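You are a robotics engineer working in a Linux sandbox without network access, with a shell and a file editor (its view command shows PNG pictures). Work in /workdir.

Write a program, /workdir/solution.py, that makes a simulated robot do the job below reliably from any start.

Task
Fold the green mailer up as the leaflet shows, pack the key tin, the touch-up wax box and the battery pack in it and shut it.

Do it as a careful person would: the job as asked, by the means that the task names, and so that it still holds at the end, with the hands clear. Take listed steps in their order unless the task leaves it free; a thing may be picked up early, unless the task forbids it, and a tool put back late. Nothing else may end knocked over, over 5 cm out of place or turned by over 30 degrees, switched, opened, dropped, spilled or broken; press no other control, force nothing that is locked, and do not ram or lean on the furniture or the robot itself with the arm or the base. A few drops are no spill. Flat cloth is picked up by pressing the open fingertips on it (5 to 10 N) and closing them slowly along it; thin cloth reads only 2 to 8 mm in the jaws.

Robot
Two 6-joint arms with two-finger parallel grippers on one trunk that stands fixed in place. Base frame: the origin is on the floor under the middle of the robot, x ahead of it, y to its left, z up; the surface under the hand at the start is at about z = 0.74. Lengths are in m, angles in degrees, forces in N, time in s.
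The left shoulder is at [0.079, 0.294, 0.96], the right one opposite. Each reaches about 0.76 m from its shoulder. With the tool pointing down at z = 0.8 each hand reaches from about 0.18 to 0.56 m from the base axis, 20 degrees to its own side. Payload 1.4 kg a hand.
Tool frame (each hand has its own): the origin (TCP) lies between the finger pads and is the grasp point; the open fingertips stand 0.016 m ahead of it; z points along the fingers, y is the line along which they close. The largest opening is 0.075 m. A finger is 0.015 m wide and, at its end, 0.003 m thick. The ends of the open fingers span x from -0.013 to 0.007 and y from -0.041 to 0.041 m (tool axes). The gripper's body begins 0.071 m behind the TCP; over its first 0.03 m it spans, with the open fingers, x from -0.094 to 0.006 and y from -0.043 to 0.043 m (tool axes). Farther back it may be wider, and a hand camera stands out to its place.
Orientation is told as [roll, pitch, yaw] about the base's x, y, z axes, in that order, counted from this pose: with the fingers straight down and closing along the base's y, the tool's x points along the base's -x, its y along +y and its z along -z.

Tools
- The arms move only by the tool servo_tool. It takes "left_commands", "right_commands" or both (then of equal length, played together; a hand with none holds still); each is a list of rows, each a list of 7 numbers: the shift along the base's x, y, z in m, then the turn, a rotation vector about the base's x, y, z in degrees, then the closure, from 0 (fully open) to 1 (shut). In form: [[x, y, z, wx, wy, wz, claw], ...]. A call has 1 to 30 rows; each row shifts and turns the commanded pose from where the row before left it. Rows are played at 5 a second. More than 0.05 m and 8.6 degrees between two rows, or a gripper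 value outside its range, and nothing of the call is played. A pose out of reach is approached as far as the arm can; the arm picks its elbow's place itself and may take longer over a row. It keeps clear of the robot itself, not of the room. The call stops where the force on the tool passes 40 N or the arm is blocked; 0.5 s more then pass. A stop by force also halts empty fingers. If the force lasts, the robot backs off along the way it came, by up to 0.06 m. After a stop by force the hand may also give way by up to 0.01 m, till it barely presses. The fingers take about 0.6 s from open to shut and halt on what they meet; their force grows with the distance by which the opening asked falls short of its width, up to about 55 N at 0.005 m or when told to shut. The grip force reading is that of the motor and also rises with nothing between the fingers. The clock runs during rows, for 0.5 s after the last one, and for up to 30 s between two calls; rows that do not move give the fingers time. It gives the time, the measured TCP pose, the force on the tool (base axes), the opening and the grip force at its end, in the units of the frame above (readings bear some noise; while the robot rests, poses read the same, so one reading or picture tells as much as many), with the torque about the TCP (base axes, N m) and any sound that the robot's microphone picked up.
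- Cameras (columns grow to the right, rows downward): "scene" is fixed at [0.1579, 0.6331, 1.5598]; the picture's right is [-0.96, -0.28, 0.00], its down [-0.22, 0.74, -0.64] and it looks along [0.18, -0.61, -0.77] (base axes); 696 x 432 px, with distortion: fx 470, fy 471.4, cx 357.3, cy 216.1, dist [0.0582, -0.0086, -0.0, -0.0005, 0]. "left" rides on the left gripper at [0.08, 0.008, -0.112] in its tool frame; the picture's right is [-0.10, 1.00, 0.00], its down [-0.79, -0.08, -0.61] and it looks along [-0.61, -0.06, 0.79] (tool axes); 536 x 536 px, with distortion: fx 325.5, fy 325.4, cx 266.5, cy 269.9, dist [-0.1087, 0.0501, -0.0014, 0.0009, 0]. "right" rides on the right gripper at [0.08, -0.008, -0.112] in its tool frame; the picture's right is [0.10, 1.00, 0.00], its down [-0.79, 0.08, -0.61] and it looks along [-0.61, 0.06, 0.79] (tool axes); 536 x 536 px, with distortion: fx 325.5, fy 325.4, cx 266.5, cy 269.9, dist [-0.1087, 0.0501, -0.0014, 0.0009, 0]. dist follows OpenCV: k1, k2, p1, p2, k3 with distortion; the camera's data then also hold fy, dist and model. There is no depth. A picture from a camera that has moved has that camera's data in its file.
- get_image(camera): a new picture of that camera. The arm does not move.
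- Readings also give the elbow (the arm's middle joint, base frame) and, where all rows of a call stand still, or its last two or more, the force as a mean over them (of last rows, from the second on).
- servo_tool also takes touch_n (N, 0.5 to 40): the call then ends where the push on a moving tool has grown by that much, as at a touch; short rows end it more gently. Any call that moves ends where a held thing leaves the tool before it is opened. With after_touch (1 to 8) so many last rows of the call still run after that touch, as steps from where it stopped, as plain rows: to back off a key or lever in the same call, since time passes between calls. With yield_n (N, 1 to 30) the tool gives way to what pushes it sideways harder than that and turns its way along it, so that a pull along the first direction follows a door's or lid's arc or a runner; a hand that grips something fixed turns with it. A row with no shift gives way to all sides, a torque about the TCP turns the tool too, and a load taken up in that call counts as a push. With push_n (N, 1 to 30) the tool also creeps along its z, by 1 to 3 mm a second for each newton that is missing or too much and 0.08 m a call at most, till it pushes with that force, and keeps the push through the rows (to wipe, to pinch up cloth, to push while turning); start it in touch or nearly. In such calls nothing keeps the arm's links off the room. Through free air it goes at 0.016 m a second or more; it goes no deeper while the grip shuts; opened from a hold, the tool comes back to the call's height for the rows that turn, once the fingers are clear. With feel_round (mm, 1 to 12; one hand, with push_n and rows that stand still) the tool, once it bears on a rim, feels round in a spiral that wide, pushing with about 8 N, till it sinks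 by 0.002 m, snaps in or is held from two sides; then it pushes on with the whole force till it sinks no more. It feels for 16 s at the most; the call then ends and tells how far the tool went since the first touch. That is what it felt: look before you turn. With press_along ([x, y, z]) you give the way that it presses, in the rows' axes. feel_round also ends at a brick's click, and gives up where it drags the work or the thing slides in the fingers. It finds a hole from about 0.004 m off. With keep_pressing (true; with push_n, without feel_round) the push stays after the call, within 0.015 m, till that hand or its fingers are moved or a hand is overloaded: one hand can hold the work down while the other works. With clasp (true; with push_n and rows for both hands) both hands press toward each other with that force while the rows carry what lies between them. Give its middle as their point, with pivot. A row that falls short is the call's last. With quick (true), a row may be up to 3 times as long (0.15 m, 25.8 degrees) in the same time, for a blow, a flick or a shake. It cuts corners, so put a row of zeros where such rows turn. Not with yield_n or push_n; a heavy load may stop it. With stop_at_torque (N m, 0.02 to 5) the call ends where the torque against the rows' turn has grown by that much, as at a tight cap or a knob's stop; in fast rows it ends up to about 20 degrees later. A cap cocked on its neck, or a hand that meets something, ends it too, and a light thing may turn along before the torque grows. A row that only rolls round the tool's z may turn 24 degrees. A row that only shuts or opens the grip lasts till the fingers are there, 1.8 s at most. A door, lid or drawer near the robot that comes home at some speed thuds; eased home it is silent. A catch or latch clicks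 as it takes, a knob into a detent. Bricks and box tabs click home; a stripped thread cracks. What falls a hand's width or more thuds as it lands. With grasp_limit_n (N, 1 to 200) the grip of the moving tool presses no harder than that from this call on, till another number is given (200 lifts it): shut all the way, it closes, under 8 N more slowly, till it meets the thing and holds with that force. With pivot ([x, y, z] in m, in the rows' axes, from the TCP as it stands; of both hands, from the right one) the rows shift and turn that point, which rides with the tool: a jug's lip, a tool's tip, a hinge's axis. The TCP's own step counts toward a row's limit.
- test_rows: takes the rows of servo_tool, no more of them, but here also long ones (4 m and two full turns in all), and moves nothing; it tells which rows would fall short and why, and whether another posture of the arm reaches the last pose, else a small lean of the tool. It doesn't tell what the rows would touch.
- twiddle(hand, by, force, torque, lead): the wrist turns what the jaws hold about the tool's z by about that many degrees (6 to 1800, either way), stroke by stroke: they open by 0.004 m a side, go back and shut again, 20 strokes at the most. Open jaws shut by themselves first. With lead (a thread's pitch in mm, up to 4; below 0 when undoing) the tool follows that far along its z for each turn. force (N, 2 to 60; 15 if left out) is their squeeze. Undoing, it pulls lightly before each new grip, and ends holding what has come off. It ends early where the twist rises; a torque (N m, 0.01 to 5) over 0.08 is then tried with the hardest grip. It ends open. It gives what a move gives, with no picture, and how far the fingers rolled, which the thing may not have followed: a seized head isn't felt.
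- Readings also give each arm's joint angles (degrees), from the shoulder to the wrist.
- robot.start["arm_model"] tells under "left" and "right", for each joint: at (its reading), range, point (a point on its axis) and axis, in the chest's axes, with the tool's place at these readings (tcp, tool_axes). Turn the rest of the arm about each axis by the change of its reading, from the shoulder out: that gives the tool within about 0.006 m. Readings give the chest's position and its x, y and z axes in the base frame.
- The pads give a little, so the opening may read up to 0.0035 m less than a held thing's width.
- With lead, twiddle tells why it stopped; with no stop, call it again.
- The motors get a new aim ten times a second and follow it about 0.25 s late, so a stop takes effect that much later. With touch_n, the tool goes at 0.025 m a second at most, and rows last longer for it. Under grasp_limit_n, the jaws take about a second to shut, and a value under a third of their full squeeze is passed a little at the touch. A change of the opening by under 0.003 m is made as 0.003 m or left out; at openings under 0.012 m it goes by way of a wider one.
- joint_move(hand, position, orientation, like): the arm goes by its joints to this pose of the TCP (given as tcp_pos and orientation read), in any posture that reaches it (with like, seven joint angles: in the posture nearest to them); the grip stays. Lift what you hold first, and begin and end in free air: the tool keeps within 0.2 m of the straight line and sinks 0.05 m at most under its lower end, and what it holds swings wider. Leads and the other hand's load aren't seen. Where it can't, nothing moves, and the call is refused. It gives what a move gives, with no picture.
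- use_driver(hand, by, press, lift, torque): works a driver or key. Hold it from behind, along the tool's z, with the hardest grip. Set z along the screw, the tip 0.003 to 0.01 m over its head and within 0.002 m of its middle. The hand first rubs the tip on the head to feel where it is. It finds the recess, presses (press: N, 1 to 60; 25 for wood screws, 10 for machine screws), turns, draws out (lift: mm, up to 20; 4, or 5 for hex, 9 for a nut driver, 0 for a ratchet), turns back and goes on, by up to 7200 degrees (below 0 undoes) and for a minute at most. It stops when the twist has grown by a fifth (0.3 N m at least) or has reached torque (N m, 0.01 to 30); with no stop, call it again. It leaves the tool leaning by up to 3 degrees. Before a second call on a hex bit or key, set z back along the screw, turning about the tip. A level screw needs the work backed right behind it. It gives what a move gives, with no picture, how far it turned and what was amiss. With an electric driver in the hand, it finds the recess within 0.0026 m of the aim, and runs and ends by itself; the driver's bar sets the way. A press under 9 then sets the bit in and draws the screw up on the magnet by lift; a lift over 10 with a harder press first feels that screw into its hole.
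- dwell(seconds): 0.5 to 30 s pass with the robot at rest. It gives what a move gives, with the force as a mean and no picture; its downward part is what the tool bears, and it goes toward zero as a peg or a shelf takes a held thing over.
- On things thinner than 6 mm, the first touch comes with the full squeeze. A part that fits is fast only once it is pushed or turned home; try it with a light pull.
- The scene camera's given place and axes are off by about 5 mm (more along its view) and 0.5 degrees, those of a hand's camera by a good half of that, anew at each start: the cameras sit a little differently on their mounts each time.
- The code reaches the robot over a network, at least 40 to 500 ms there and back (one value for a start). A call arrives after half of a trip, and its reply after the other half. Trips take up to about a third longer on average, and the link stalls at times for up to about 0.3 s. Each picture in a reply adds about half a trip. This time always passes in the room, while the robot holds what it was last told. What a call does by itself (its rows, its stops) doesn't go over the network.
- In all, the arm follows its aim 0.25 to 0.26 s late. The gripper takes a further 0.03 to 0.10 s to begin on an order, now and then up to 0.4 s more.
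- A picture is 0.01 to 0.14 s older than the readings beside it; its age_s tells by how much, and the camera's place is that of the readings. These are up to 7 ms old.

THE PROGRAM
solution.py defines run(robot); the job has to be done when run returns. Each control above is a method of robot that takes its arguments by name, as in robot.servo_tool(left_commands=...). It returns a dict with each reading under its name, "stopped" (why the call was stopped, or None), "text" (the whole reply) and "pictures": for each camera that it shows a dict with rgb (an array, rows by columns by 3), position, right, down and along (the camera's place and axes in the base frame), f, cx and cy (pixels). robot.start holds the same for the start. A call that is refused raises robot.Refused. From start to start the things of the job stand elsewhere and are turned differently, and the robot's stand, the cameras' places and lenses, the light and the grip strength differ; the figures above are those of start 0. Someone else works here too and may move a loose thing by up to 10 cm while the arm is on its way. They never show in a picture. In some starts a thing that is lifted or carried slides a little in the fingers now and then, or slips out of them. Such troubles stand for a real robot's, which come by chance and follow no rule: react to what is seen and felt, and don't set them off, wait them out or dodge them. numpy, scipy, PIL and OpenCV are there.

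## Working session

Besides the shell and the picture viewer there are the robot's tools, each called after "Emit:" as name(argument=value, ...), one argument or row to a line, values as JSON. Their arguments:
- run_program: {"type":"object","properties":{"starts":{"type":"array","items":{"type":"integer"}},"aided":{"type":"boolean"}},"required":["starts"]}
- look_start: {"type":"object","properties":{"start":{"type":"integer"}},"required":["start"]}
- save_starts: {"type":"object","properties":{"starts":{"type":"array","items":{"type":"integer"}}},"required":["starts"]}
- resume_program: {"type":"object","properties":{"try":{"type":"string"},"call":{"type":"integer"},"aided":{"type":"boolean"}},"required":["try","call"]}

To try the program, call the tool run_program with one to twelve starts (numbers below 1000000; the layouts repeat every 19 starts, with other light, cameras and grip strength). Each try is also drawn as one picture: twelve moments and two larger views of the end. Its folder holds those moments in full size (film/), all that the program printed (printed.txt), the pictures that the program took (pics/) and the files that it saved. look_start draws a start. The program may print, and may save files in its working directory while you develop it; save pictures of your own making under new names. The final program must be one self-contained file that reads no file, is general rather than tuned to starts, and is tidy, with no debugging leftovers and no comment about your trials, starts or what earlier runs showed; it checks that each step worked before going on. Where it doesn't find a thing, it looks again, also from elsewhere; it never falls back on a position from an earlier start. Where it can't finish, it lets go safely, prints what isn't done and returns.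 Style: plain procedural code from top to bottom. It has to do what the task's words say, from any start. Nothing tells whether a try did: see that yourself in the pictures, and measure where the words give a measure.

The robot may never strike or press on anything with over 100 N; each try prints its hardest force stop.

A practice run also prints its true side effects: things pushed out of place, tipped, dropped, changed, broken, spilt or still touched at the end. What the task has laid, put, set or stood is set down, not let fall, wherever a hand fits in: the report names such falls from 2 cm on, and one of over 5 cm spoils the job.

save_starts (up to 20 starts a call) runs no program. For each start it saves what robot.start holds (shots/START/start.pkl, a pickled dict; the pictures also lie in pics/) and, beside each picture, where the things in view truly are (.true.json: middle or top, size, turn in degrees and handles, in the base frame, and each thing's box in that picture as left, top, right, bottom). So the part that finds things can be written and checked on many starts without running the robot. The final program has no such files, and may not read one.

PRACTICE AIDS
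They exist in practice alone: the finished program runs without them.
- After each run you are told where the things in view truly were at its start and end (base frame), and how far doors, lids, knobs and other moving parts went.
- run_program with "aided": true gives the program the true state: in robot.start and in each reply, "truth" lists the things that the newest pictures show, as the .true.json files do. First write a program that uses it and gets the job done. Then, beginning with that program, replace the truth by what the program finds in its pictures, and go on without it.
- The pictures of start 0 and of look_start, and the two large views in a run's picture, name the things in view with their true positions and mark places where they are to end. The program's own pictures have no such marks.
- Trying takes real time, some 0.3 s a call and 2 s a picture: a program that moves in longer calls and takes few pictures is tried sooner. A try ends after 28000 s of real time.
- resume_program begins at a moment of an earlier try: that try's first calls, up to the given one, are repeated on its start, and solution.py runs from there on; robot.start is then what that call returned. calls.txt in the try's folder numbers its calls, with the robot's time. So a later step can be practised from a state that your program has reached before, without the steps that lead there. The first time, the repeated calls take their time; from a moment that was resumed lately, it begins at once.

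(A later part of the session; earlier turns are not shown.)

View /workdir/v/a.png

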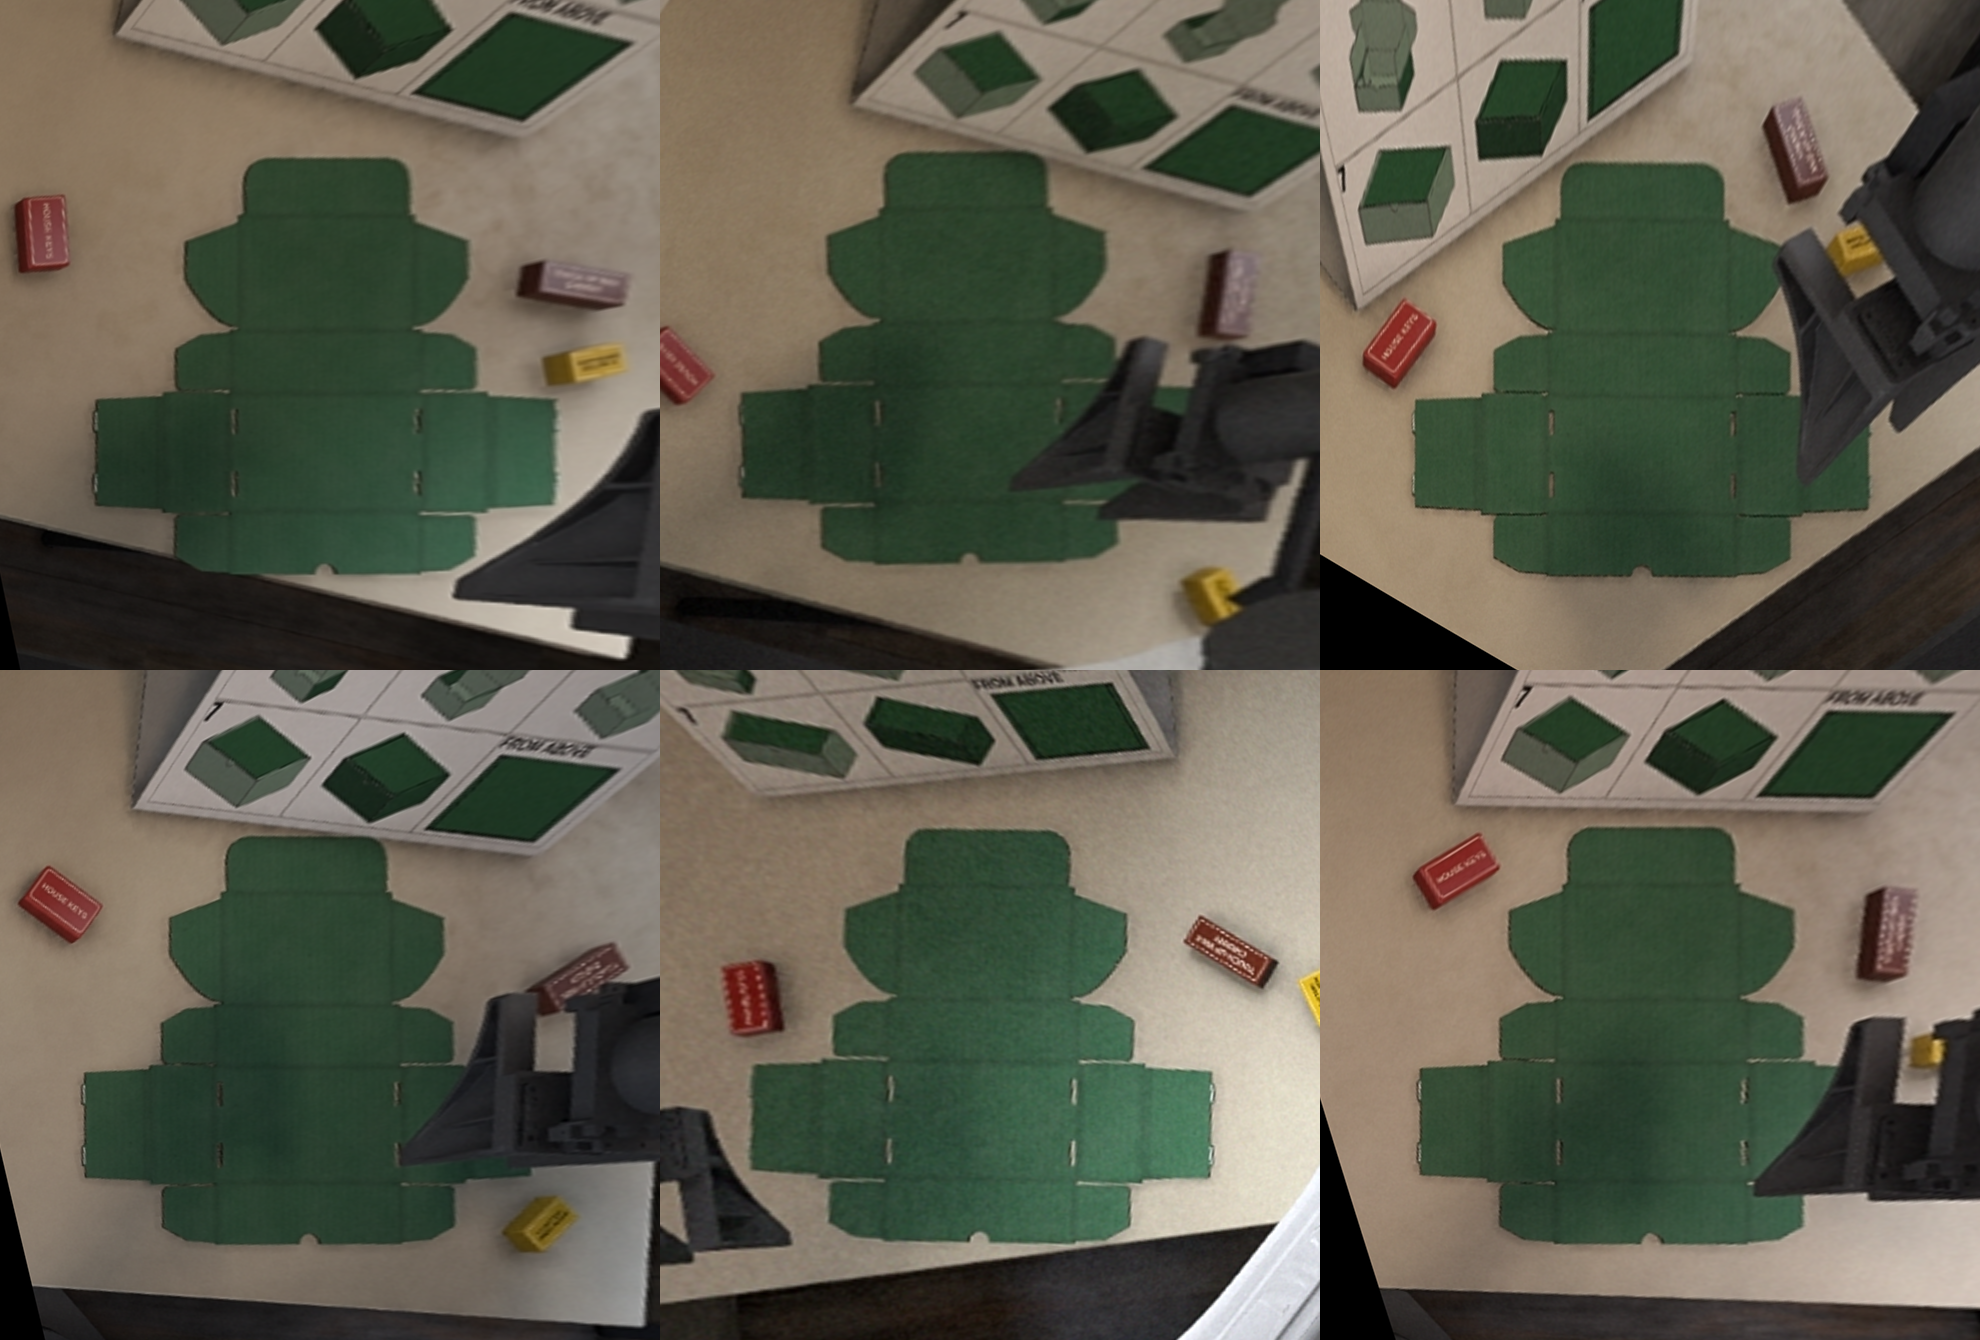

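```bash
cd /workdir/dev && cat > base.py <<'E'
import numpy as np, time, pickle, os, cv2
from scipy.spatial.transform import Rotation as Rot, Slerp
np.set_printoptions(precision=4,suppress=True,linewidth=190)
R0=np.diag([-1.,1,-1])
HANDS=('left','right')
SIDE={'left':1,'right':-1}
def rv(axis,deg): return Rot.from_rotvec(np.radians(deg)*np.asarray(axis,float)).as_matrix()
def Rx(d): return rv([1,0,0],d)
def Ry(d): return rv([0,1,0],d)
def Rz(d): return rv([0,0,1],d)
def rpy(e): return Rot.from_euler('xyz',e,degrees=True).as_matrix()@R0
def to_rpy(R): return Rot.from_matrix(R@R0).as_euler('xyz',degrees=True)
def unit(v): v=np.asarray(v,float); return v/np.linalg.norm(v)
def logR(R): return Rot.from_matrix(R).as_rotvec(degrees=True)
def expR(w): return Rot.from_rotvec(w,degrees=True).as_matrix()
LIM=np.array([[-148,173],[-88,118],[2,175],[-88,88],[2,178],[-118,118]],float)
def chain(h):
    s=SIDE[h]
    P=np.array([[.06,.3*s,-.0409],[.08,.3*s,0],[.08,.3*s,.264],[.02,.3*s,.509],[-.0195,.3*s,.583],[.02,.2647*s,.583]])+[0,0,.96]
    A=np.array([[0,0,-s],[0,1,0],[0,1,0],[0,1,0],[-s,0,0],[0,1,0]],float)
    return P,A,np.array([.064,.1337*s,.583+.96]),np.array([[1,0,0],[0,0,-s],[0,s,0]],float)
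def fk(h,q,full=False):
    P,A,t,T=chain(h); R=np.eye(3); o=np.zeros(3); pts=[];axs=[]
    for j in range(6):
        p=o+R@P[j]; a=R@A[j]; pts.append(p); axs.append(a)
        Rj=rv(a,q[j]); o=p+Rj@(o-p); R=Rj@R
    if full: return o+R@t,R@T,np.array(pts),np.array(axs)
    return o+R@t,R@T
def ik(h,p,R):
    """closed form; returns joints (deg) and margin to limits (deg, negative: out of reach)"""
    s=SIDE[h]; M=np.diag([1,s,1.])
    p=M@p; R=M@R@M
    w=p-R@np.array([.044,0,.1663])-np.array([.06,.3,.96])
    az=np.arctan2(w[1],w[0]); Q=Rz(-np.degrees(az)); Rl=Q@R; r=np.hypot(w[0],w[1])
    z=Rl[:,2]
    q5=np.degrees(np.arccos(np.clip(-z[1],-1,1)))
    ph=np.degrees(np.arctan2(z[0],z[2]))%360
    Rr=(Ry(ph)@rv([-1,0,0],q5)).T@Rl@np.array([[1,0,0],[0,0,-1],[0,1,0.]]).T
    q6=np.degrees(np.arctan2(Rr[0,2],Rr[0,0]))
    x=r-.02-.074*np.sin(np.radians(ph)); y=w[2]-.074*np.cos(np.radians(ph))
    L1=.264;L2=np.hypot(.06,.245);off=np.degrees(np.arctan2(.06,.245)); D=np.hypot(x,y)
    c=(D*D-L1*L1-L2*L2)/(2*L1*L2)
    e=np.degrees(np.arccos(np.clip(c,-1,1)))
    q2=np.degrees(np.arctan2(x,y)-np.arctan2(L2*np.sin(np.radians(e)),L1+L2*np.cos(np.radians(e))))
    q3=e+off; q4=ph-q2-q3
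    q=np.array([-np.degrees(az),q2,q3,q4,q5,q6])
    m=min((q-LIM[:,0]).min(),(LIM[:,1]-q).min(),(L1+L2-D)*1000-4)
    return q,m
def joints(r,h): return np.array(r[h+'_joint angles'])[[0,1,3,4,5,6]]
def meas(r,h): return np.array(r[h+'_tcp_pos']),rpy(r[h+'_orientation'])
def proj(cam,P):
    d=P-np.array(cam['position']); x=d@np.array(cam['right']); y=d@np.array(cam['down']); z=d@np.array(cam['along'])
    x=x/z;y=y/z;k1,k2,p1,p2,k3=cam['dist'];r2=x*x+y*y;s=1+k1*r2+k2*r2*r2+k3*r2**3
    return np.stack([cam['f']*(x*s+2*p1*x*y+p2*(r2+2*x*x))+cam['cx'],cam['fy']*(y*s+p1*(r2+2*y*y)+2*p2*x*y)+cam['cy']],-1)
E
cat > t.py <<'E'
from base import *
for s in (0,4,7):
    st=pickle.load(open(f'/workdir/shots/{s}/start.pkl','rb'))
    for h in HANDS:
        q=joints(st,h); p,R=fk(h,q); print(q,p-meas(st,h)[0],to_rpy(R),st[h+'_orientation'],ik(h,p,R))
rng=np.random.default_rng(0)
for h in HANDS:
  for i in range(3):
    q=rng.uniform([-30,0,40,-60,30,-100],[70,70,120,80,150,100]); print(q,ik(h,*fk(h,q)))
E
python3 t.py
```

```text
[16.9 14.7 94.4 70.7 89.6 16.6] [-0.0003 -0.     -0.0005] [-0.4405 -0.0774 -0.3004] [-0.5, -0.2, -0.2] (array([16.9, 14.7, 94.4, 70.7, 89.6, 16.6]), np.float64(17.300000000000054))
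[34.6 22.1 84.5 73.1 89.7 34.4] [-0.0002  0.0002 -0.0004] [ 0.417  -0.078   0.2005] [0.4, -0.1, 0.2] (array([34.6, 22.1, 84.5, 73.1, 89.7, 34.4]), np.float64(14.900000000000034))
[36.1 24.8 80.6 74.3 89.7 35.8] [-0.0001  0.0001 -0.0001] [-0.4188 -0.0678 -0.3005] [-0.4, -0.1, -0.3] (array([36.1, 24.8, 80.6, 74.3, 89.7, 35.8]), np.float64(13.699999999999918))
[ 8.7 16.2 92.5 71.3 90.2  8.4] [-0.0001  0.0002 -0.0004] [-0.1979 -0.0292  0.3001] [-0.2, -0.1, 0.2] (array([ 8.7, 16.2, 92.5, 71.3, 90.2,  8.4]), np.float64(16.700000000000045))
[45.9 20.8 86.2 72.8 89.7 45.7] [-0.      0.0001  0.0003] [-0.3527  0.075  -0.2008] [-0.3, 0.1, -0.2] (array([45.9, 20.8, 86.2, 72.8, 89.7, 45.7]), np.float64(15.200000000000074))
[10.9  6.2 96.  77.7 89.8 10.7] [0.0002 0.0001 0.0003] [ 0.2151 -0.0611  0.2001] [0.2, 0.0, 0.1] (array([10.9,  6.2, 96. , 77.7, 89.8, 10.7]), np.float64(10.300000000000082))
[ 33.6962  18.8851  43.2779 -57.6861 127.5924  82.5511] (array([ 33.6962,  18.8851,  43.2779, -57.6861, 127.5924,  82.5511]), np.float64(13.022829693095211))
[ 30.6636  51.0648  83.49    70.9101 127.9024 -99.4523] (array([ 30.6636,  51.0648,  83.49  ,  70.9101, 127.9024, -99.4523]), np.float64(17.089860669712294))
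[ 55.7404   2.351   98.3724 -35.4082 133.5815   8.2922] (array([ 55.7404,   2.351 ,  98.3724, -35.4082, 133.5815,   8.2922]), np.float64(44.418529318013555))
[ -0.0288  29.5881  42.2656 -42.6003 110.4749  29.4379] (array([ -0.0288,  29.5881,  42.2656, -42.6003, 110.4749,  29.4379]), np.float64(11.881168224497033))
[ 31.5385  26.8574 119.7768  77.3169 112.265   30.0919] (array([ 31.5385,  26.8574, 119.7768,  77.3169, 112.265 ,  30.0919]), np.float64(10.683052571327678))
[ 38.8447  27.2245  50.8077  41.0084  93.0425 -37.9516] (array([ 38.8447,  27.2245,  50.8077,  41.0084,  93.0425, -37.9516]), np.float64(22.73027050531296))
```

```bash
cd /workdir/dev && cat > move.py <<'E'
class G: pass
S=G()
def init(robot):
    S.robot=robot; S.r=robot.start
    S.cmd={h:meas(S.r,h) for h in HANDS}
    S.claw={h:float(np.clip(1-S.r[h+'_finger_gap']/.075,0,1)) for h in HANDS}
def interp(a,b,n):
    w=logR(b[1]@a[1].T)
    return [(a[0]+(b[0]-a[0])*k/n,expR(w*k/n)@a[1]) for k in range(1,n+1)]
def dens(a,pts,v,w):
    out=[]
    for b in pts:
        n=int(max(np.linalg.norm(b[0]-a[0])/v,np.linalg.norm(logR(b[1]@a[1].T))/w)-1e-6)+1
        out+=interp(a,b,n); a=b
    return out
def play(paths,claws={},quiet=False,**kw):
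    n=max(len(p) for p in paths.values())
    for h in paths:
        paths[h]=list(paths[h])+[paths[h][-1]]*(n-len(paths[h]))
        ms=[ik(h,*x) for x in paths[h]]; k=int(np.argmin([m[1] for m in ms]))
        if ms[k][1]<0.5: print('!! IK margin',h,k,n,ms[k]); raise RuntimeError('ik')
    for i in range(0,n,30):
        arg={}
        for h in paths:
            S.claw[h]=claws.get(h,S.claw[h]); a=S.cmd[h]; rows=[]
            for b in paths[h][i:i+30]:
                rows.append([float(x) for x in (*(b[0]-a[0]),*logR(b[1]@a[1].T),S.claw[h])]); a=b
            arg[h+'_commands']=rows; S.cmd[h]=a
        r=S.r=S.robot.servo_tool(**arg,**kw)
        extra={k:v for k,v in r.items() if k not in S.robot.start and k not in('truth',) and 'allow a turn' not in k}
        if not quiet or r['stopped'] or extra:
            for h in paths:
                p,R=meas(r,h); print(' ',h[0],r['time'],'p',p,'err',np.round((p-S.cmd[h][0])*1000,1),np.round(logR(R@S.cmd[h][1].T),1),'F',r[h+'_contact_force'],'gap',r[h+'_finger_gap'],r['stopped'] or '',extra or '')
        if r['stopped']: break
    return r
def go(h,p,R=None,claw=None,v=.04,w=8,**kw):
    R=S.cmd[h][1] if R is None else R
    return play({h:dens(S.cmd[h],[(np.array(p,float),R)],v,w)},{} if claw is None else {h:claw},**kw)
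def pic(c):
    r=S.robot.get_image(camera=c); S.truth={t['name']:t for t in r.get('truth',[])}
    return r['pictures'][c]
CAMP={'left':np.array([.08,.008,-.112]),'right':np.array([.08,-.008,-.112])}
def tool_for_view(h,campos,target,off=20,roll=0):
    """tool pose whose camera is at campos and sees target 'off' degrees above its axis (in the free half)"""
    d=unit(np.array(target)-campos)
    y=np.cross([0,0,1],d); y=unit(y) if np.linalg.norm(y)>1e-3 else np.array([0,1.,0])
    y=rv(d,roll)@y
    z=rv(y,38-off)@d
    R=np.stack([np.cross(y,z),y,z],1)
    return np.array(campos)-R@CAMP[h],R
E
cat > t.py <<'E'
exec(open('base.py').read()); exec(open('move.py').read())
for h,c,t in [('right',[.33,-.22,.93],[.35,.1,.9]),('right',[.2,-.2,1.0],[.35,.1,.9]),('left',[.42,.12,1.02],[.72,0,.88]),('left',[.45,.1,1.0],[.72,0,.88]),('left',[.2,.05,1.1],[.33,0,.74])]:
    p,R=tool_for_view(h,np.array(c),t,off=22); print(p,to_rpy(R),ik(h,p,R))
for p,e in [([.35,.1,.85],[0,0,0]),([.35,.1,.85],[0,0,-90]),([.35,.1,.85],[0,0,-140])]: print(ik('left',np.array(p),rpy(e)))
E
python3 t.py
```

```text
[ 0.3303 -0.0863  0.9637] [ -0.     -68.6545  86.4237] (array([ 16.007 ,  -5.8699, 133.281 ,  11.97  ,  28.6547, -45.6554]), np.float64(26.654705234484585))
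[ 0.2543 -0.0735  1.0071] [  0.     -57.3985  63.4349] (array([ 40.712 , -33.3995, 138.1863,  19.95  ,  71.0094, -12.715 ]), np.float64(36.81372242916251))
[0.5445 0.0616 1.0107] [  0.     -50.5734 -21.8014] (array([27.2054, 24.7623, 79.5293, 25.2602, 94.1717,  3.4381]), np.float64(62.73978548308479))
[0.5761 0.0448 0.9926] [ -0.     -51.3747 -20.3231] (array([27.6072, 33.0958, 71.5685, 24.1875, 95.6847,  4.5619]), np.float64(60.2713018920889))
[0.2809 0.0103 0.9956] [  0.      -5.1514 -21.0375] (array([50.4429, 25.707 , 68.6724, 81.13  , 92.5267, 29.3063]), np.float64(6.869998251397277))
(array([30.9133, 31.0145, 95.1062, 53.8793, 90.    , 30.9133]), np.float64(34.120654091174515))
(array([ 40.0766,  28.9386,  98.3609,  52.7005,  90.    , -49.9234]), np.float64(35.29948040976417))
(array([ 41.6916,  21.9139, 108.875 ,  49.2111,  90.    , -98.3084]), np.float64(19.69164789889693))
```

```bash
cd /workdir/dev && cat > mk.sh <<'E'
#!/bin/bash
cd /workdir/dev; cat "$@" > /workdir/solution.py
E
chmod +x mk.sh; cat > e1.py <<'E'
def run(robot):
    init(robot)
    go('right',[.3,-.3,.95])
    for c,t in [([.42,.1,1.02],[.74,0,.90]),([.47,.1,1.0],[.74,0.08,.88]),([.47,.02,1.0],[.74,-0.06,.88]),([.22,.05,1.1],[.33,0,.74])]:
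        go('left',*tool_for_view('left',np.array(c),t,off=22),claw=1); pic('left')
    go('left',[.35,.1,.85],rpy([0,0,0]),claw=0)
    go('right',*tool_for_view('right',np.array([.33,-.24,.9]),[.36,.1,.91],off=22),claw=0); pic('right')
    go('left',[.35,.1,.85],rpy([0,0,0]),claw=1); pic('right')
    go('left',[.35,.1,.85],rpy([0,0,-90]),claw=0); pic('right')
    go('left',[.35,.1,.85],rpy([0,0,-90]),claw=1); pic('right')
    go('left',[.35,.1,.85],rpy([0,0,80]),claw=0); pic('right'); pic('scene')
    go('left',[.35,.1,.85],rpy([0,0,0]),claw=0)
    for i in range(5):
        go('left',[.35+.002*i,.1,.85])
    for i in range(5):
        go('left',[.36-.002*i,.1,.85+.002*i])
    for i in range(5):
        go('left',[.35,.1+.002*i,.86-.002*i])
    go('left',[.35,.2,.80]);
    r=go('left',[.35,.2,.73],touch_n=3); print(r['text'].split('truth')[0])
    r=robot.servo_tool(left_commands=[[0,0,0,0,0,0,0]]*3); print(r['left_tcp_pos'],r['left_contact_force'])
    r=robot.servo_tool(left_commands=[[0,0,0.02,0,0,0,0]]); print(r['left_tcp_pos'],r['left_contact_force'])
E
./mk.sh base.py move.py e1.py
```

```text
(no output)
```

Emit:
run_program(
  starts=[3],
)

```text
start 3: the program ran to its end; ended at 50 s after 41 calls; force stops 0; side effects: none; picture: runs/003_start3/film.png
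truly, at the start (base frame, m): green mailer middle [0.325, -0.006, 0.741], turned -79.0 degrees; key tin middle [0.537, 0.262, 0.748], turned -125.0 degrees; green mailer inside top [0.329, -0.005, 0.743], turned -79.0 degrees; touch-up wax box middle [0.478, -0.2, 0.748], turned 99.0 degrees; battery pack middle [0.559, -0.153, 0.749], turned -157.0 degrees; green mailer left back ear middle [0.39, 0.13, 0.741], turned to 0.0 degrees (shut 90.0, open 0.0); green mailer left wall top middle [0.294, 0.156, 0.741], turned to 0.0 degrees (shut 90.0, open 0.0); green mailer left inner wall middle [0.287, 0.19, 0.741], turned to 0.0 degrees (shut 90.0, open 0.0); green mailer left outer wall middle [0.3, 0.122, 0.741], turned to -0.0 degrees (shut 90.0, open 0.0); green mailer left lid wing middle [0.481, 0.136, 0.741], turned to 0.0 degrees (shut 90.0, open 0.0); green mailer left front ear middle [0.215, 0.096, 0.741], turned to -0.0 degrees (shut 90.0, open 0.0); green mailer back wall middle [0.414, 0.011, 0.741], turned to -0.0 degrees (shut 90.0, open 0.0); green mailer lid middle [0.501, 0.028, 0.741], turned to -0.0 degrees (shut 90.0, open 0.0); green mailer front wall middle [0.236, -0.023, 0.741], turned to 0.0 degrees (shut 90.0, open 0.0); green mailer tuck flap middle [0.585, 0.044, 0.741], turned to -0.0 degrees (shut 90.0, open 0.0); green mailer right back ear middle [0.435, -0.108, 0.741], turned to 0.0 degrees (shut 90.0, open 0.0)
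truly, at the end (base frame, m): green mailer middle [0.325, -0.006, 0.741], turned -79.0 degrees; key tin middle [0.537, 0.262, 0.748], turned -125.0 degrees; green mailer inside top [0.329, -0.005, 0.743], turned -79.0 degrees; touch-up wax box middle [0.478, -0.2, 0.748], turned 99.0 degrees; battery pack middle [0.559, -0.153, 0.749], turned -157.0 degrees; green mailer left inner wall middle [0.287, 0.19, 0.741], turned to 0.0 degrees (shut 90.0, open 0.0); green mailer left wall top middle [0.294, 0.156, 0.741], turned to 0.0 degrees (shut 90.0, open 0.0); green mailer left back ear middle [0.39, 0.13, 0.741], turned to 0.0 degrees (shut 90.0, open 0.0); green mailer left outer wall middle [0.3, 0.122, 0.741], turned to -0.0 degrees (shut 90.0, open 0.0); green mailer left lid wing middle [0.481, 0.136, 0.741], turned to 0.0 degrees (shut 90.0, open 0.0); green mailer left front ear middle [0.215, 0.096, 0.741], turned to -0.0 degrees (shut 90.0, open 0.0); green mailer right outer wall middle [0.349, -0.133, 0.741], turned to -0.0 degrees (shut 90.0, open 0.0); green mailer right wall top middle [0.356, -0.168, 0.741], turned to 0.0 degrees (shut 90.0, open 0.0); green mailer back wall middle [0.414, 0.011, 0.741], turned to -0.0 degrees (shut 90.0, open 0.0); green mailer right front ear middle [0.26, -0.142, 0.741], turned to -0.0 degrees (shut 90.0, open 0.0); green mailer right inner wall middle [0.362, -0.201, 0.741], turned to 0.0 degrees (shut 90.0, open 0.0)
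truly, parts that move: green mailer left back ear turns from 90 (shut) to 0 (open) degrees: 0 at the start, 0 to 0 on the way, 0 at the end; green mailer left wall top turns from 90 (shut) to 0 (open) degrees: 0 at the start, 0 to 0 on the way, 0 at the end; green mailer left inner wall turns from 90 (shut) to 0 (open) degrees: 0 at the start, 0 to 0 on the way, 0 at the end; green mailer left outer wall turns from 90 (shut) to 0 (open) degrees: -0 at the start, -0 to -0 on the way, -0 at the end; green mailer left lid wing turns from 90 (shut) to 0 (open) degrees: 0 at the start, 0 to 0 on the way, 0 at the end; green mailer left front ear turns from 90 (shut) to 0 (open) degrees: -0 at the start, -0 to -0 on the way, -0 at the end; green mailer back wall turns from 90 (shut) to 0 (open) degrees: -0 at the start, -0 to -0 on the way, -0 at the end; green mailer lid turns from 90 (shut) to 0 (open) degrees: -0 at the start, -0 to -0 on the way, -0 at the end
 0.4] gap 0.0747  
  l 37.6 p [0.3584 0.0991 0.8501] err [ 0.4 -0.9 -1.9] [-0.1 -0.3 -0.1] F [4.5, -2.7, -0.9] gap 0.0747  
  l 38.6 p [0.3568 0.0994 0.8521] err [ 0.8 -0.6 -1.9] [-0.1 -0.3 -0.2] F [3.6, -2.8, -0.7] gap 0.0747  
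  l 39.5 p [0.3554 0.1001 0.8538] err [ 1.4  0.1 -2.2] [-0.  -0.2 -0.3] F [4.1, -1.9, -0.9] gap 0.0747  
  l 40.4 p [0.353  0.1005 0.8566] err [ 1.   0.5 -1.4] [-0.  -0.2 -0.4] F [3.9, -1.1, -0.9] gap 0.0747  
  l 41.3 p [0.3508 0.0998 0.8574] err [ 0.8 -0.2 -2.6] [-0.1 -0.2 -0.4] F [4.5, -2.1, -0.8] gap 0.0747  
  l 42.3 p [0.3494 0.1027 0.8563] err [-0.6  0.7 -1.7] [ 0.2  0.1 -0.2] F [3.4, -2.4, 0.1] gap 0.0747  
  l 43.2 p [0.3493 0.1046 0.8547] err [-0.7  0.6 -1.3] [ 0.2  0.2 -0. ] F [-2.2, 0.5, -0.5] gap 0.0747  
  l 44.2 p [0.3505 0.1058 0.8548] err [ 0.5 -0.2  0.8] [0.2 0.2 0.1] F [-1.2, -1.4, 0.3] gap 0.0747  
  l 45.2 p [0.3506 0.1074 0.8526] err [ 0.6 -0.6  0.6] [0.2 0.2 0.2] F [1.2, -1.8, 1.0] gap 0.0747  
  l 46.6 p [0.3528 0.2002 0.7992] err [ 2.8  0.2 -0.8] [0.3 0.2 0.3] F [2.6, -0.8, 0.1] gap 0.0747  
  l 47.7 p [0.3521 0.2009 0.7975] err [ 2.1  0.9 67.5] [0.4 0.3 0.2] F [0.0, -0.5, -1.4] gap 0.0747 stopped in row 1 (left hand): the force on the tool changed by as much as was asked; the commanded pose now lies on the row's line, as far along as the tool got {'stopped in row 1 (left hand)': "the force on the tool changed by as much as was asked; the commanded pose now lies on the row's line, as far along as the tool got"}
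time: 47.7
left_tcp_pos: [0.3521, 0.2009, 0.7975]
left_orientation: [0.4, 0.3, 0.2]
left_contact_force: [0.0, -0.5, -1.4]
left_ft_torque: [-0.01, -0.03, 0.02]
left_finger_gap: 0.0747
left_grasp_force: 0.0
left_joint angles: [16.5, 29.7, 0.0, 111.2, 39.5, 90.3, 16.8]
left_elbow: [0.2039, 0.2568, 1.189]
right_tcp_pos: [0.3342, -0.113, 0.9493]
right_orientation: [2.8, -75.5, 81.9]
right_contact_force: [-0.6, -0.6, -0.6]
right_ft_torque: [0.01, 0.01, 0.02]
right_finger_gap: 0.075
right_grasp_force: 0.1
right_joint angles: [8.2, -4.0, 0.0, 140.0, 2.4, 19.6, -45.9]
right_elbow: [0.062, -0.3001, 1.2229]
left joints allow a turn about the tool's z of: [140.0, -100.0]
chest position: [-0.0, 0.0, 0.9599]
chest axes: [[1.0, 0.0, 0.0], [0.0, 1.0, 0.0], [0.0, 0.0, 1.0]]
stopped in row 1 (left hand): the force on the tool changed by as much as was asked; the commanded pose now lies on the row's line, as far along as the tool got
[0.3534, 0.2005, 0.7974] [-1.4, 0.2, -0.6]
[0.3531, 0.2004, 0.8174] [-0.1, 0.0, -2.3]
```

```bash
cd /workdir && head -22 runs/003_start3/printed.txt; ls runs/003_start3/pics | grep png | tr '\n' ' '; python3 -c "
from PIL import Image
import glob
fs=sorted(glob.glob('runs/003_start3/pics/*.png'))[3:]
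W=Image.new('RGB',(536*3,536*3))
for i,n in enumerate([f for f in fs if 'scene' not in f]):
    W.paste(Image.open(n).rotate(180),((i%3)*536,(i//3)*536))
W.save('v/a.png')
"
```

```text
  r 1.6 p [ 0.2998 -0.2992  0.949 ] err [-0.2  0.8 -1. ] [0.3 0.1 0.3] F [-3.3, -1.3, -0.5] gap 0.075  
  l 4.0 p [0.5486 0.0513 1.0175] err [-0.4 -0.  -2.1] [0.  0.6 0. ] F [-5.9, 3.8, -1.3] gap 0.0  
  l 5.6 p [0.6054 0.0828 0.9912] err [-0.9  0.9  1.7] [-0.  -0.2 -0.3] F [-9.0, 4.5, -3.6] gap 0.0  
  l 7.2 p [ 0.6003 -0.0281  0.9944] err [ 0.9 -1.4  2.9] [-0.4 -0.5  0.4] F [-10.3, 5.7, -2.0] gap 0.0  
  l 9.9 p [0.2976 0.0065 0.989 ] err [ 3.6 -1.1 -2.7] [ 0.  -0.2 -0.1] F [4.8, -5.7, 2.3] gap 0.0  
  l 11.9 p [0.3516 0.1019 0.8494] err [ 1.6  1.9 -0.6] [ 0.3 -0.1 -0.3] F [3.7, -2.3, -0.9] gap 0.075  
  r 15.5 p [ 0.334  -0.1131  0.9494] err [ 0.7 -1.6 -0.4] [-0.1  0.7 -0.2] F [-2.4, -0.1, 0.6] gap 0.075  
  l 17.2 p [0.353  0.1006 0.8495] err [ 3.   0.6 -0.5] [0.2 0.  0. ] F [-1.1, 1.4, 0.4] gap 0.0  {'left_mean force': [-2.28, 1.73, 0.2], 'right_mean force': [-2.25, -0.24, 0.62]}
  l 20.6 p [0.3491 0.102  0.8489] err [-0.9  2.  -1.1] [0.2 0.2 0.4] F [4.3, -2.6, -0.1] gap 0.075  
  l 22.2 p [0.3494 0.1011 0.8497] err [-0.6  1.1 -0.3] [0.2 0.1 0.2] F [-2.7, 2.5, 0.9] gap 0.0  {'left_mean force': [0.07, 0.53, -0.18], 'right_mean force': [-1.92, -0.05, 1.06]}
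  l 27.7 p [0.3498 0.1013 0.8492] err [-0.2  1.3 -0.8] [ 0.1  0.3 -0.4] F [1.9, -0.5, -1.2] gap 0.0747  
  l 31.1 p [0.3507 0.099  0.8495] err [ 0.7 -1.  -0.5] [ 0.  -0.2  0.4] F [2.1, -1.5, -0.4] gap 0.0747  
  l 32.0 p [0.3503 0.0994 0.8493] err [ 0.3 -0.6 -0.7] [ 0.  -0.1  0.2] F [1.9, -1.1, 0.7] gap 0.0747  {'left_mean force': [1.38, -0.65, 0.25], 'right_mean force': [-1.08, -0.24, 0.53]}
  l 33.0 p [0.352  0.0995 0.8497] err [ 0.  -0.5 -0.3] [ 0.  -0.2  0.2] F [-5.2, 4.1, 0.3] gap 0.0747  
  l 33.9 p [0.354  0.0991 0.8501] err [ 0.  -0.9  0.1] [-0.1 -0.3  0.1] F [-4.1, 2.2, -0.3] gap 0.0747  
  l 34.8 p [0.3557 0.0993 0.8494] err [-0.3 -0.7 -0.6] [-0.1 -0.3  0.1] F [-5.3, 2.3, 0.0] gap 0.0747  
  l 35.8 p [0.3577 0.1    0.8493] err [-0.3  0.  -0.7] [-0.1 -0.3 -0. ] F [-3.9, 0.9, -0.6] gap 0.0747  
  l 36.7 p [0.3599 0.0994 0.8497] err [-0.1 -0.6 -0.3] [-0.1 -0.4 -0. ] F [-3.7, 2.7, 0.4] gap 0.0747  
  l 37.6 p [0.3584 0.0991 0.8501] err [ 0.4 -0.9 -1.9] [-0.1 -0.3 -0.1] F [4.5, -2.7, -0.9] gap 0.0747  
  l 38.6 p [0.3568 0.0994 0.8521] err [ 0.8 -0.6 -1.9] [-0.1 -0.3 -0.2] F [3.6, -2.8, -0.7] gap 0.0747  
  l 39.5 p [0.3554 0.1001 0.8538] err [ 1.4  0.1 -2.2] [-0.  -0.2 -0.3] F [4.1, -1.9, -0.9] gap 0.0747  
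  l 40.4 p [0.353  0.1005 0.8566] err [ 1.   0.5 -1.4] [-0.  -0.2 -0.4] F [3.9, -1.1, -0.9] gap 0.0747  
000_left.png 000_right.png 000_scene.png 003_left.png 006_left.png 008_left.png 010_left.png 014_right.png 017_right.png 019_right.png 022_right.png 025_right.png 026_scene.png 
```

View /workdir/v/a.png

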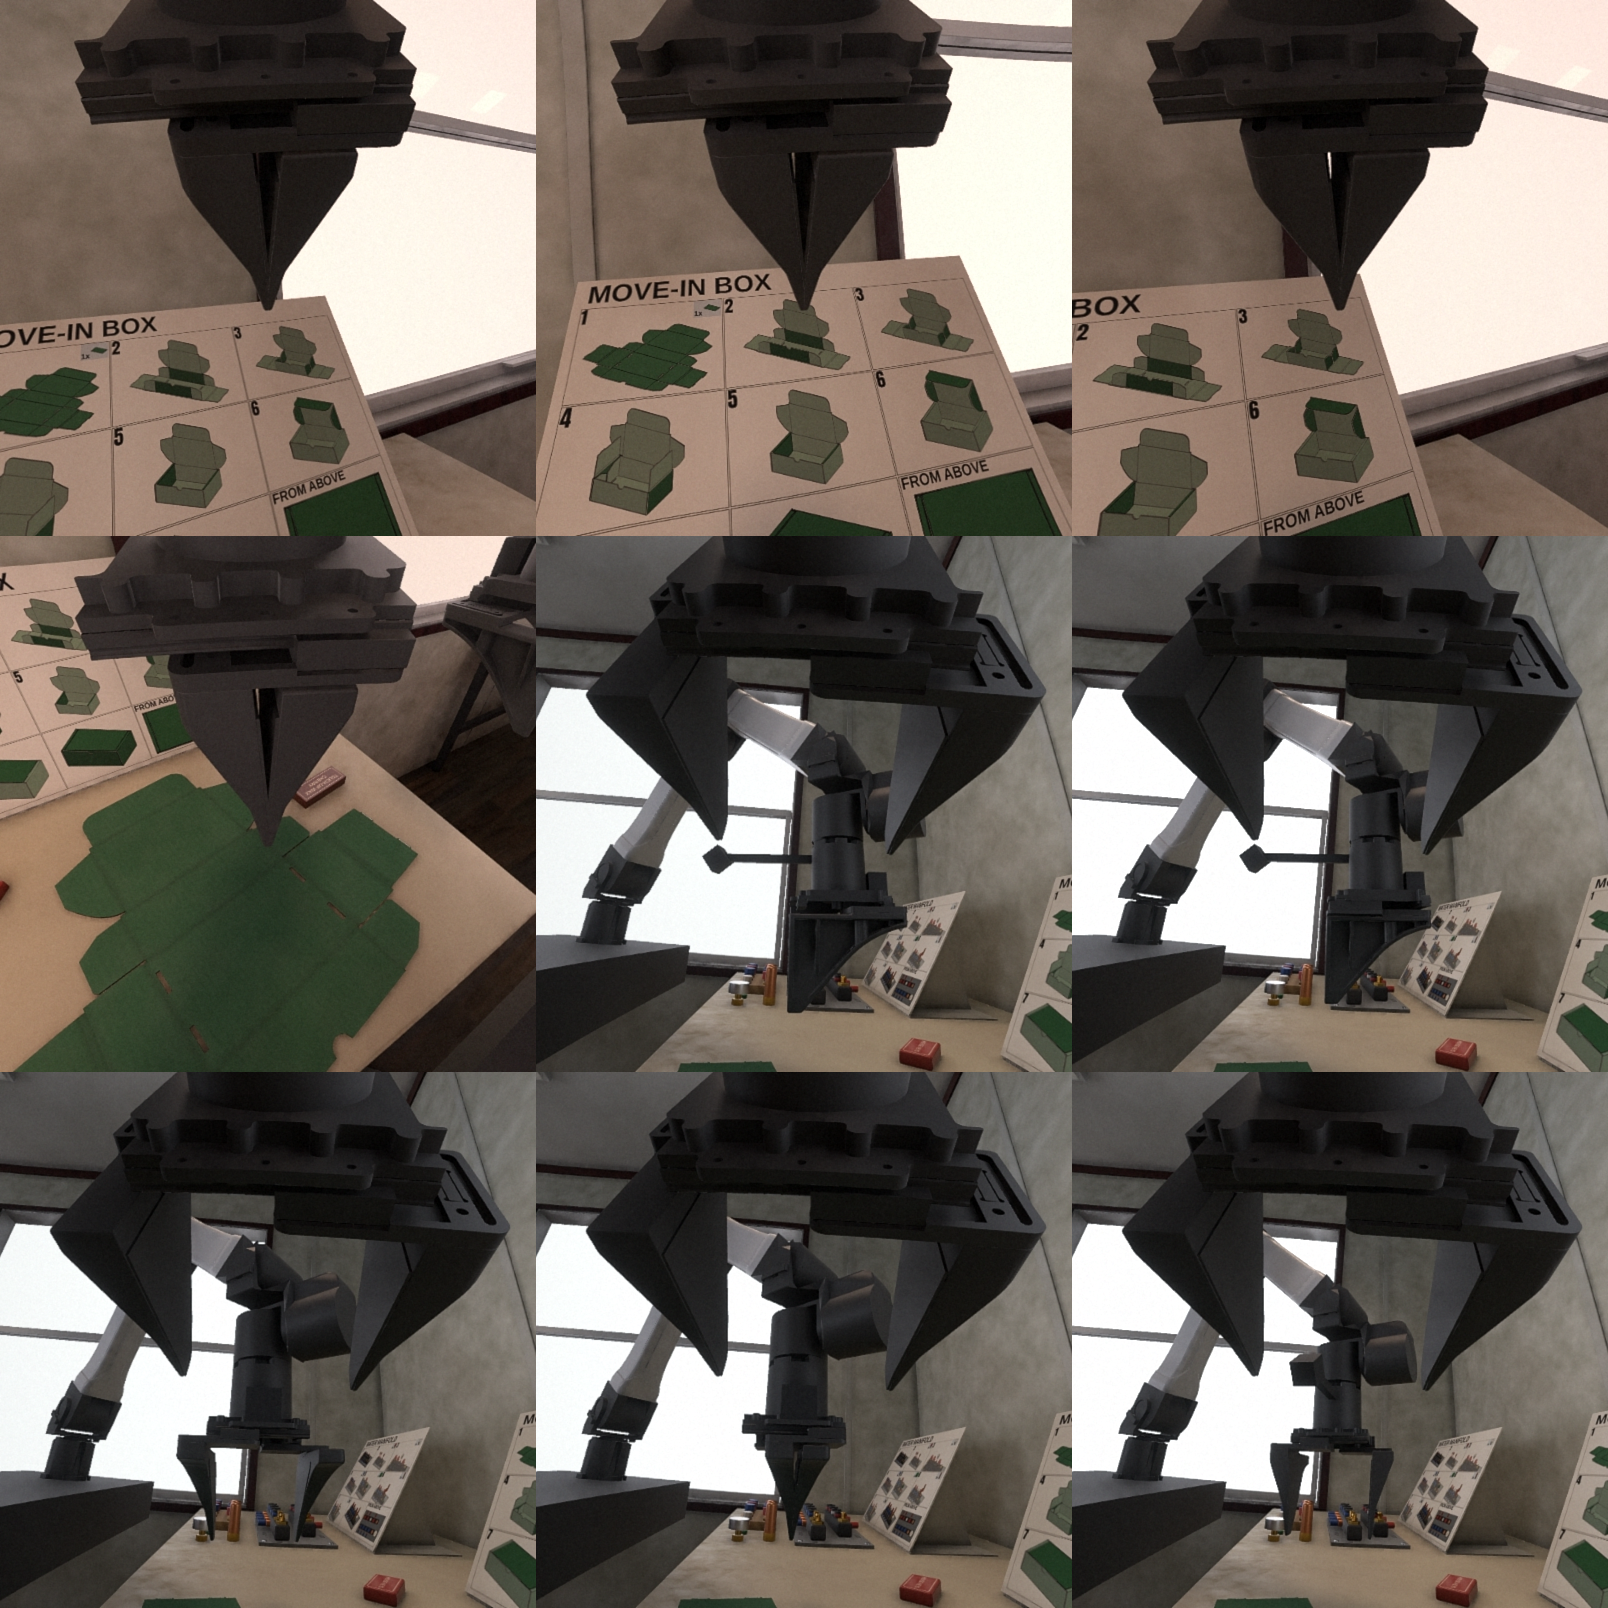

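```bash
cd /workdir/dev && cat > t.py <<'E'
from base import *
import json
from PIL import Image
def load(f):
    c=json.load(open(f+'.json')); c['rgb']=np.array(Image.open(f+'.png').convert('RGB')); return c
def plane(c,p,R,ax,rng,fix,res=.0004):
    A,Z=np.meshgrid(np.arange(*rng,res),np.arange(-.26,.04,res))
    L=np.zeros(A.shape+(3,)); L[...,ax]=A; L[...,2]=Z; L[...,1-ax]=fix
    uv=proj(c,p+L@R.T).astype(np.float32)
    im=cv2.remap(c['rgb'],uv[...,0],uv[...,1],cv2.INTER_CUBIC); im=(255*(im/255.)**.55).astype(np.uint8)
    for a in np.arange(-.2,.2,.02):
        x=int((a-rng[0])/res); im[::3,max(0,min(x,im.shape[1]-1))]=(255,0,0) if abs(a)<1e-6 else (0,160,255)
    for z in np.arange(-.26,.04,.02):
        y=int((z+.26)/res); im[min(y,im.shape[0]-1),::3]=(255,0,0) if abs(z)<1e-6 else (0,160,255)
    return im
d='/workdir/runs/003_start3/pics/'
a=plane(load(d+'017_right'),np.array([0.353,0.1006,0.8495]),rpy([0,0,0]),0,(-.14,.12),0)
b=plane(load(d+'019_right'),np.array([0.3491,0.102,0.8489]),rpy([0,0,-90]),1,(-.09,.09),0)
c=plane(load(d+'022_right'),np.array([0.3494,0.1011,0.8497]),rpy([0,0,-90]),1,(-.09,.09),0)
e=plane(load(d+'025_right'),np.array([0.3498,0.1013,0.8492]),rpy([0,0,80]),1,(-.09,.09),0)
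Image.fromarray(np.hstack([a,b,c,e])).save('/workdir/v/a.png')
E
python3 t.py
```

```text
(no output)
```

View /workdir/v/a.png

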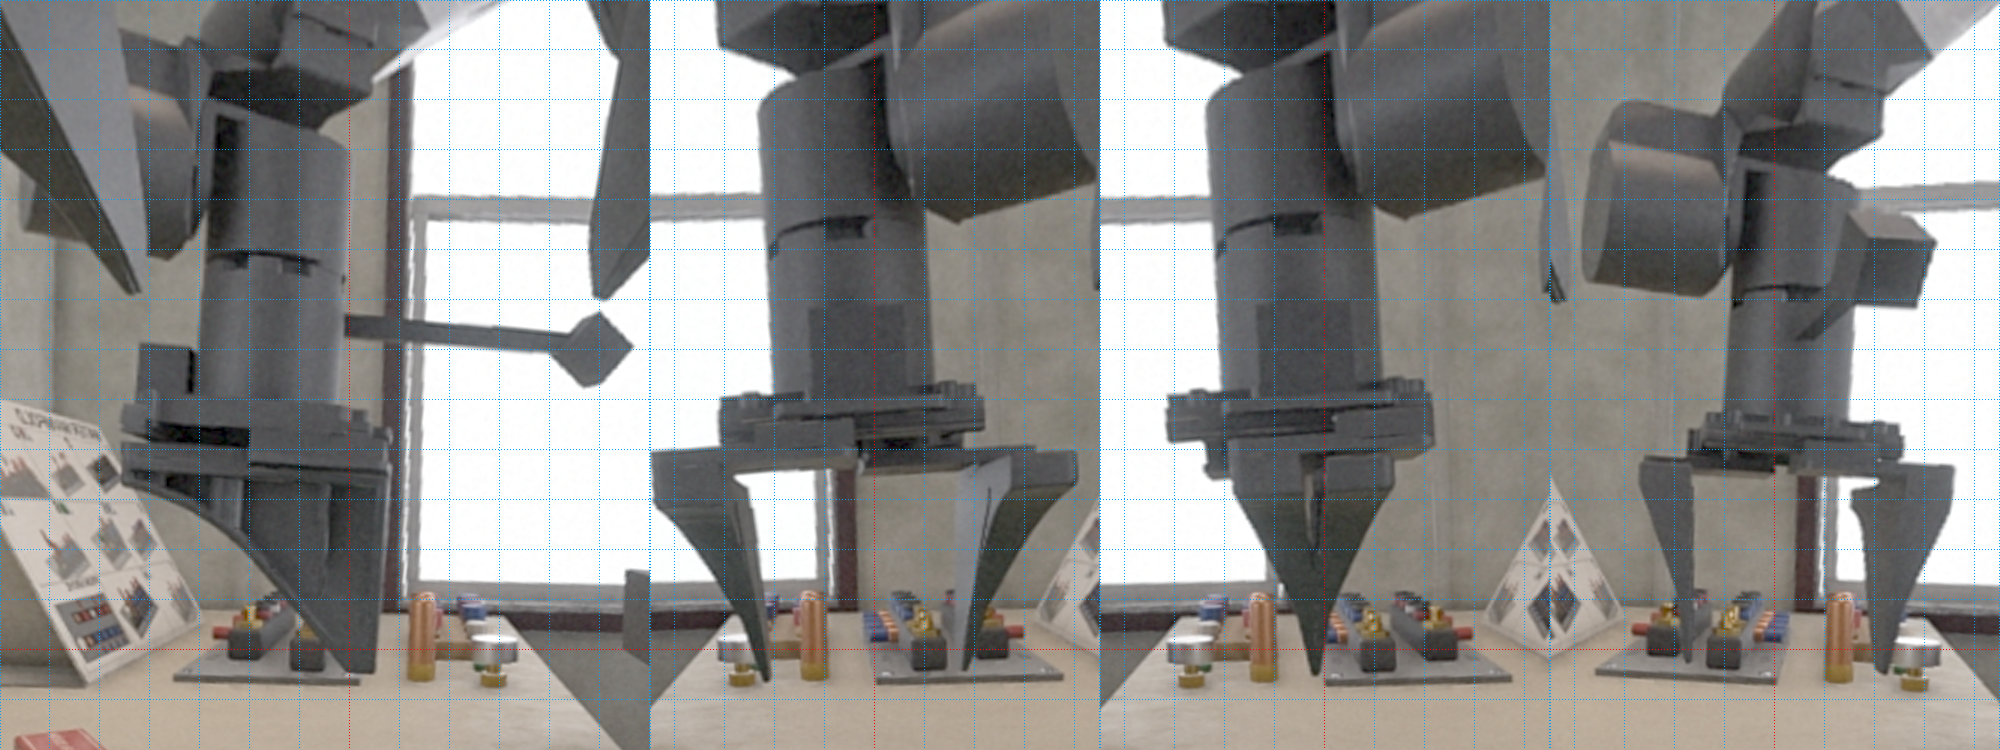

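```bash
cd /workdir/dev && cat > e2.py <<'E'
def run(robot):
    init(robot)
    t={x['name']:x for x in robot.start['truth']}['green mailer']
    c=np.array(t['centre']); c[2]=.74
    rng=np.random.default_rng(int(c[0]*1000)); data=[]
    for h in HANDS:
        o=HANDS[1-HANDS.index(h)]; s=SIDE[h]
        go(o,[.3,-.38*s,.95],rpy([0,0,0]),quiet=True)
        n=0
        while n<20:
            p=c+Rz(t['yaw']+90)@[rng.uniform(-.12,.15),rng.uniform(-.1,.25)*s,0]+[0,0,rng.uniform(.04,.2)]
            R=Rz(rng.uniform(-130,40)*s)@Ry(rng.uniform(-35,25))@Rx(rng.uniform(-35,35))@R0
            cam=p+R@CAMP[h]; d=R@unit([-.25,0,.97]); hit=cam+d*(.74-cam[2])/d[2]
            if np.linalg.norm(hit-c)>.13 or cam[0]<.2: continue
            if (p+R@[-.044,0,-.12])[0]<.22 or p[0]<.2: continue
            if min(ik(h,*x)[1] for x in dens(S.cmd[h],[(p,R)],.04,8))<4: continue
            go(h,p,R,claw=1,quiet=True)
            if S.r['stopped']: return
            cm=pic(h); data.append((h,cm,{k:v for k,v in S.r.items() if k not in('truth','pictures')},S.cmd[h])); n+=1
        go(h,S.cmd[h][0]+[0,0,.04],quiet=True)
    pickle.dump((t,data),open('cal.pkl','wb'))
E
./mk.sh base.py move.py e2.py
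```

```text
(no output)
```

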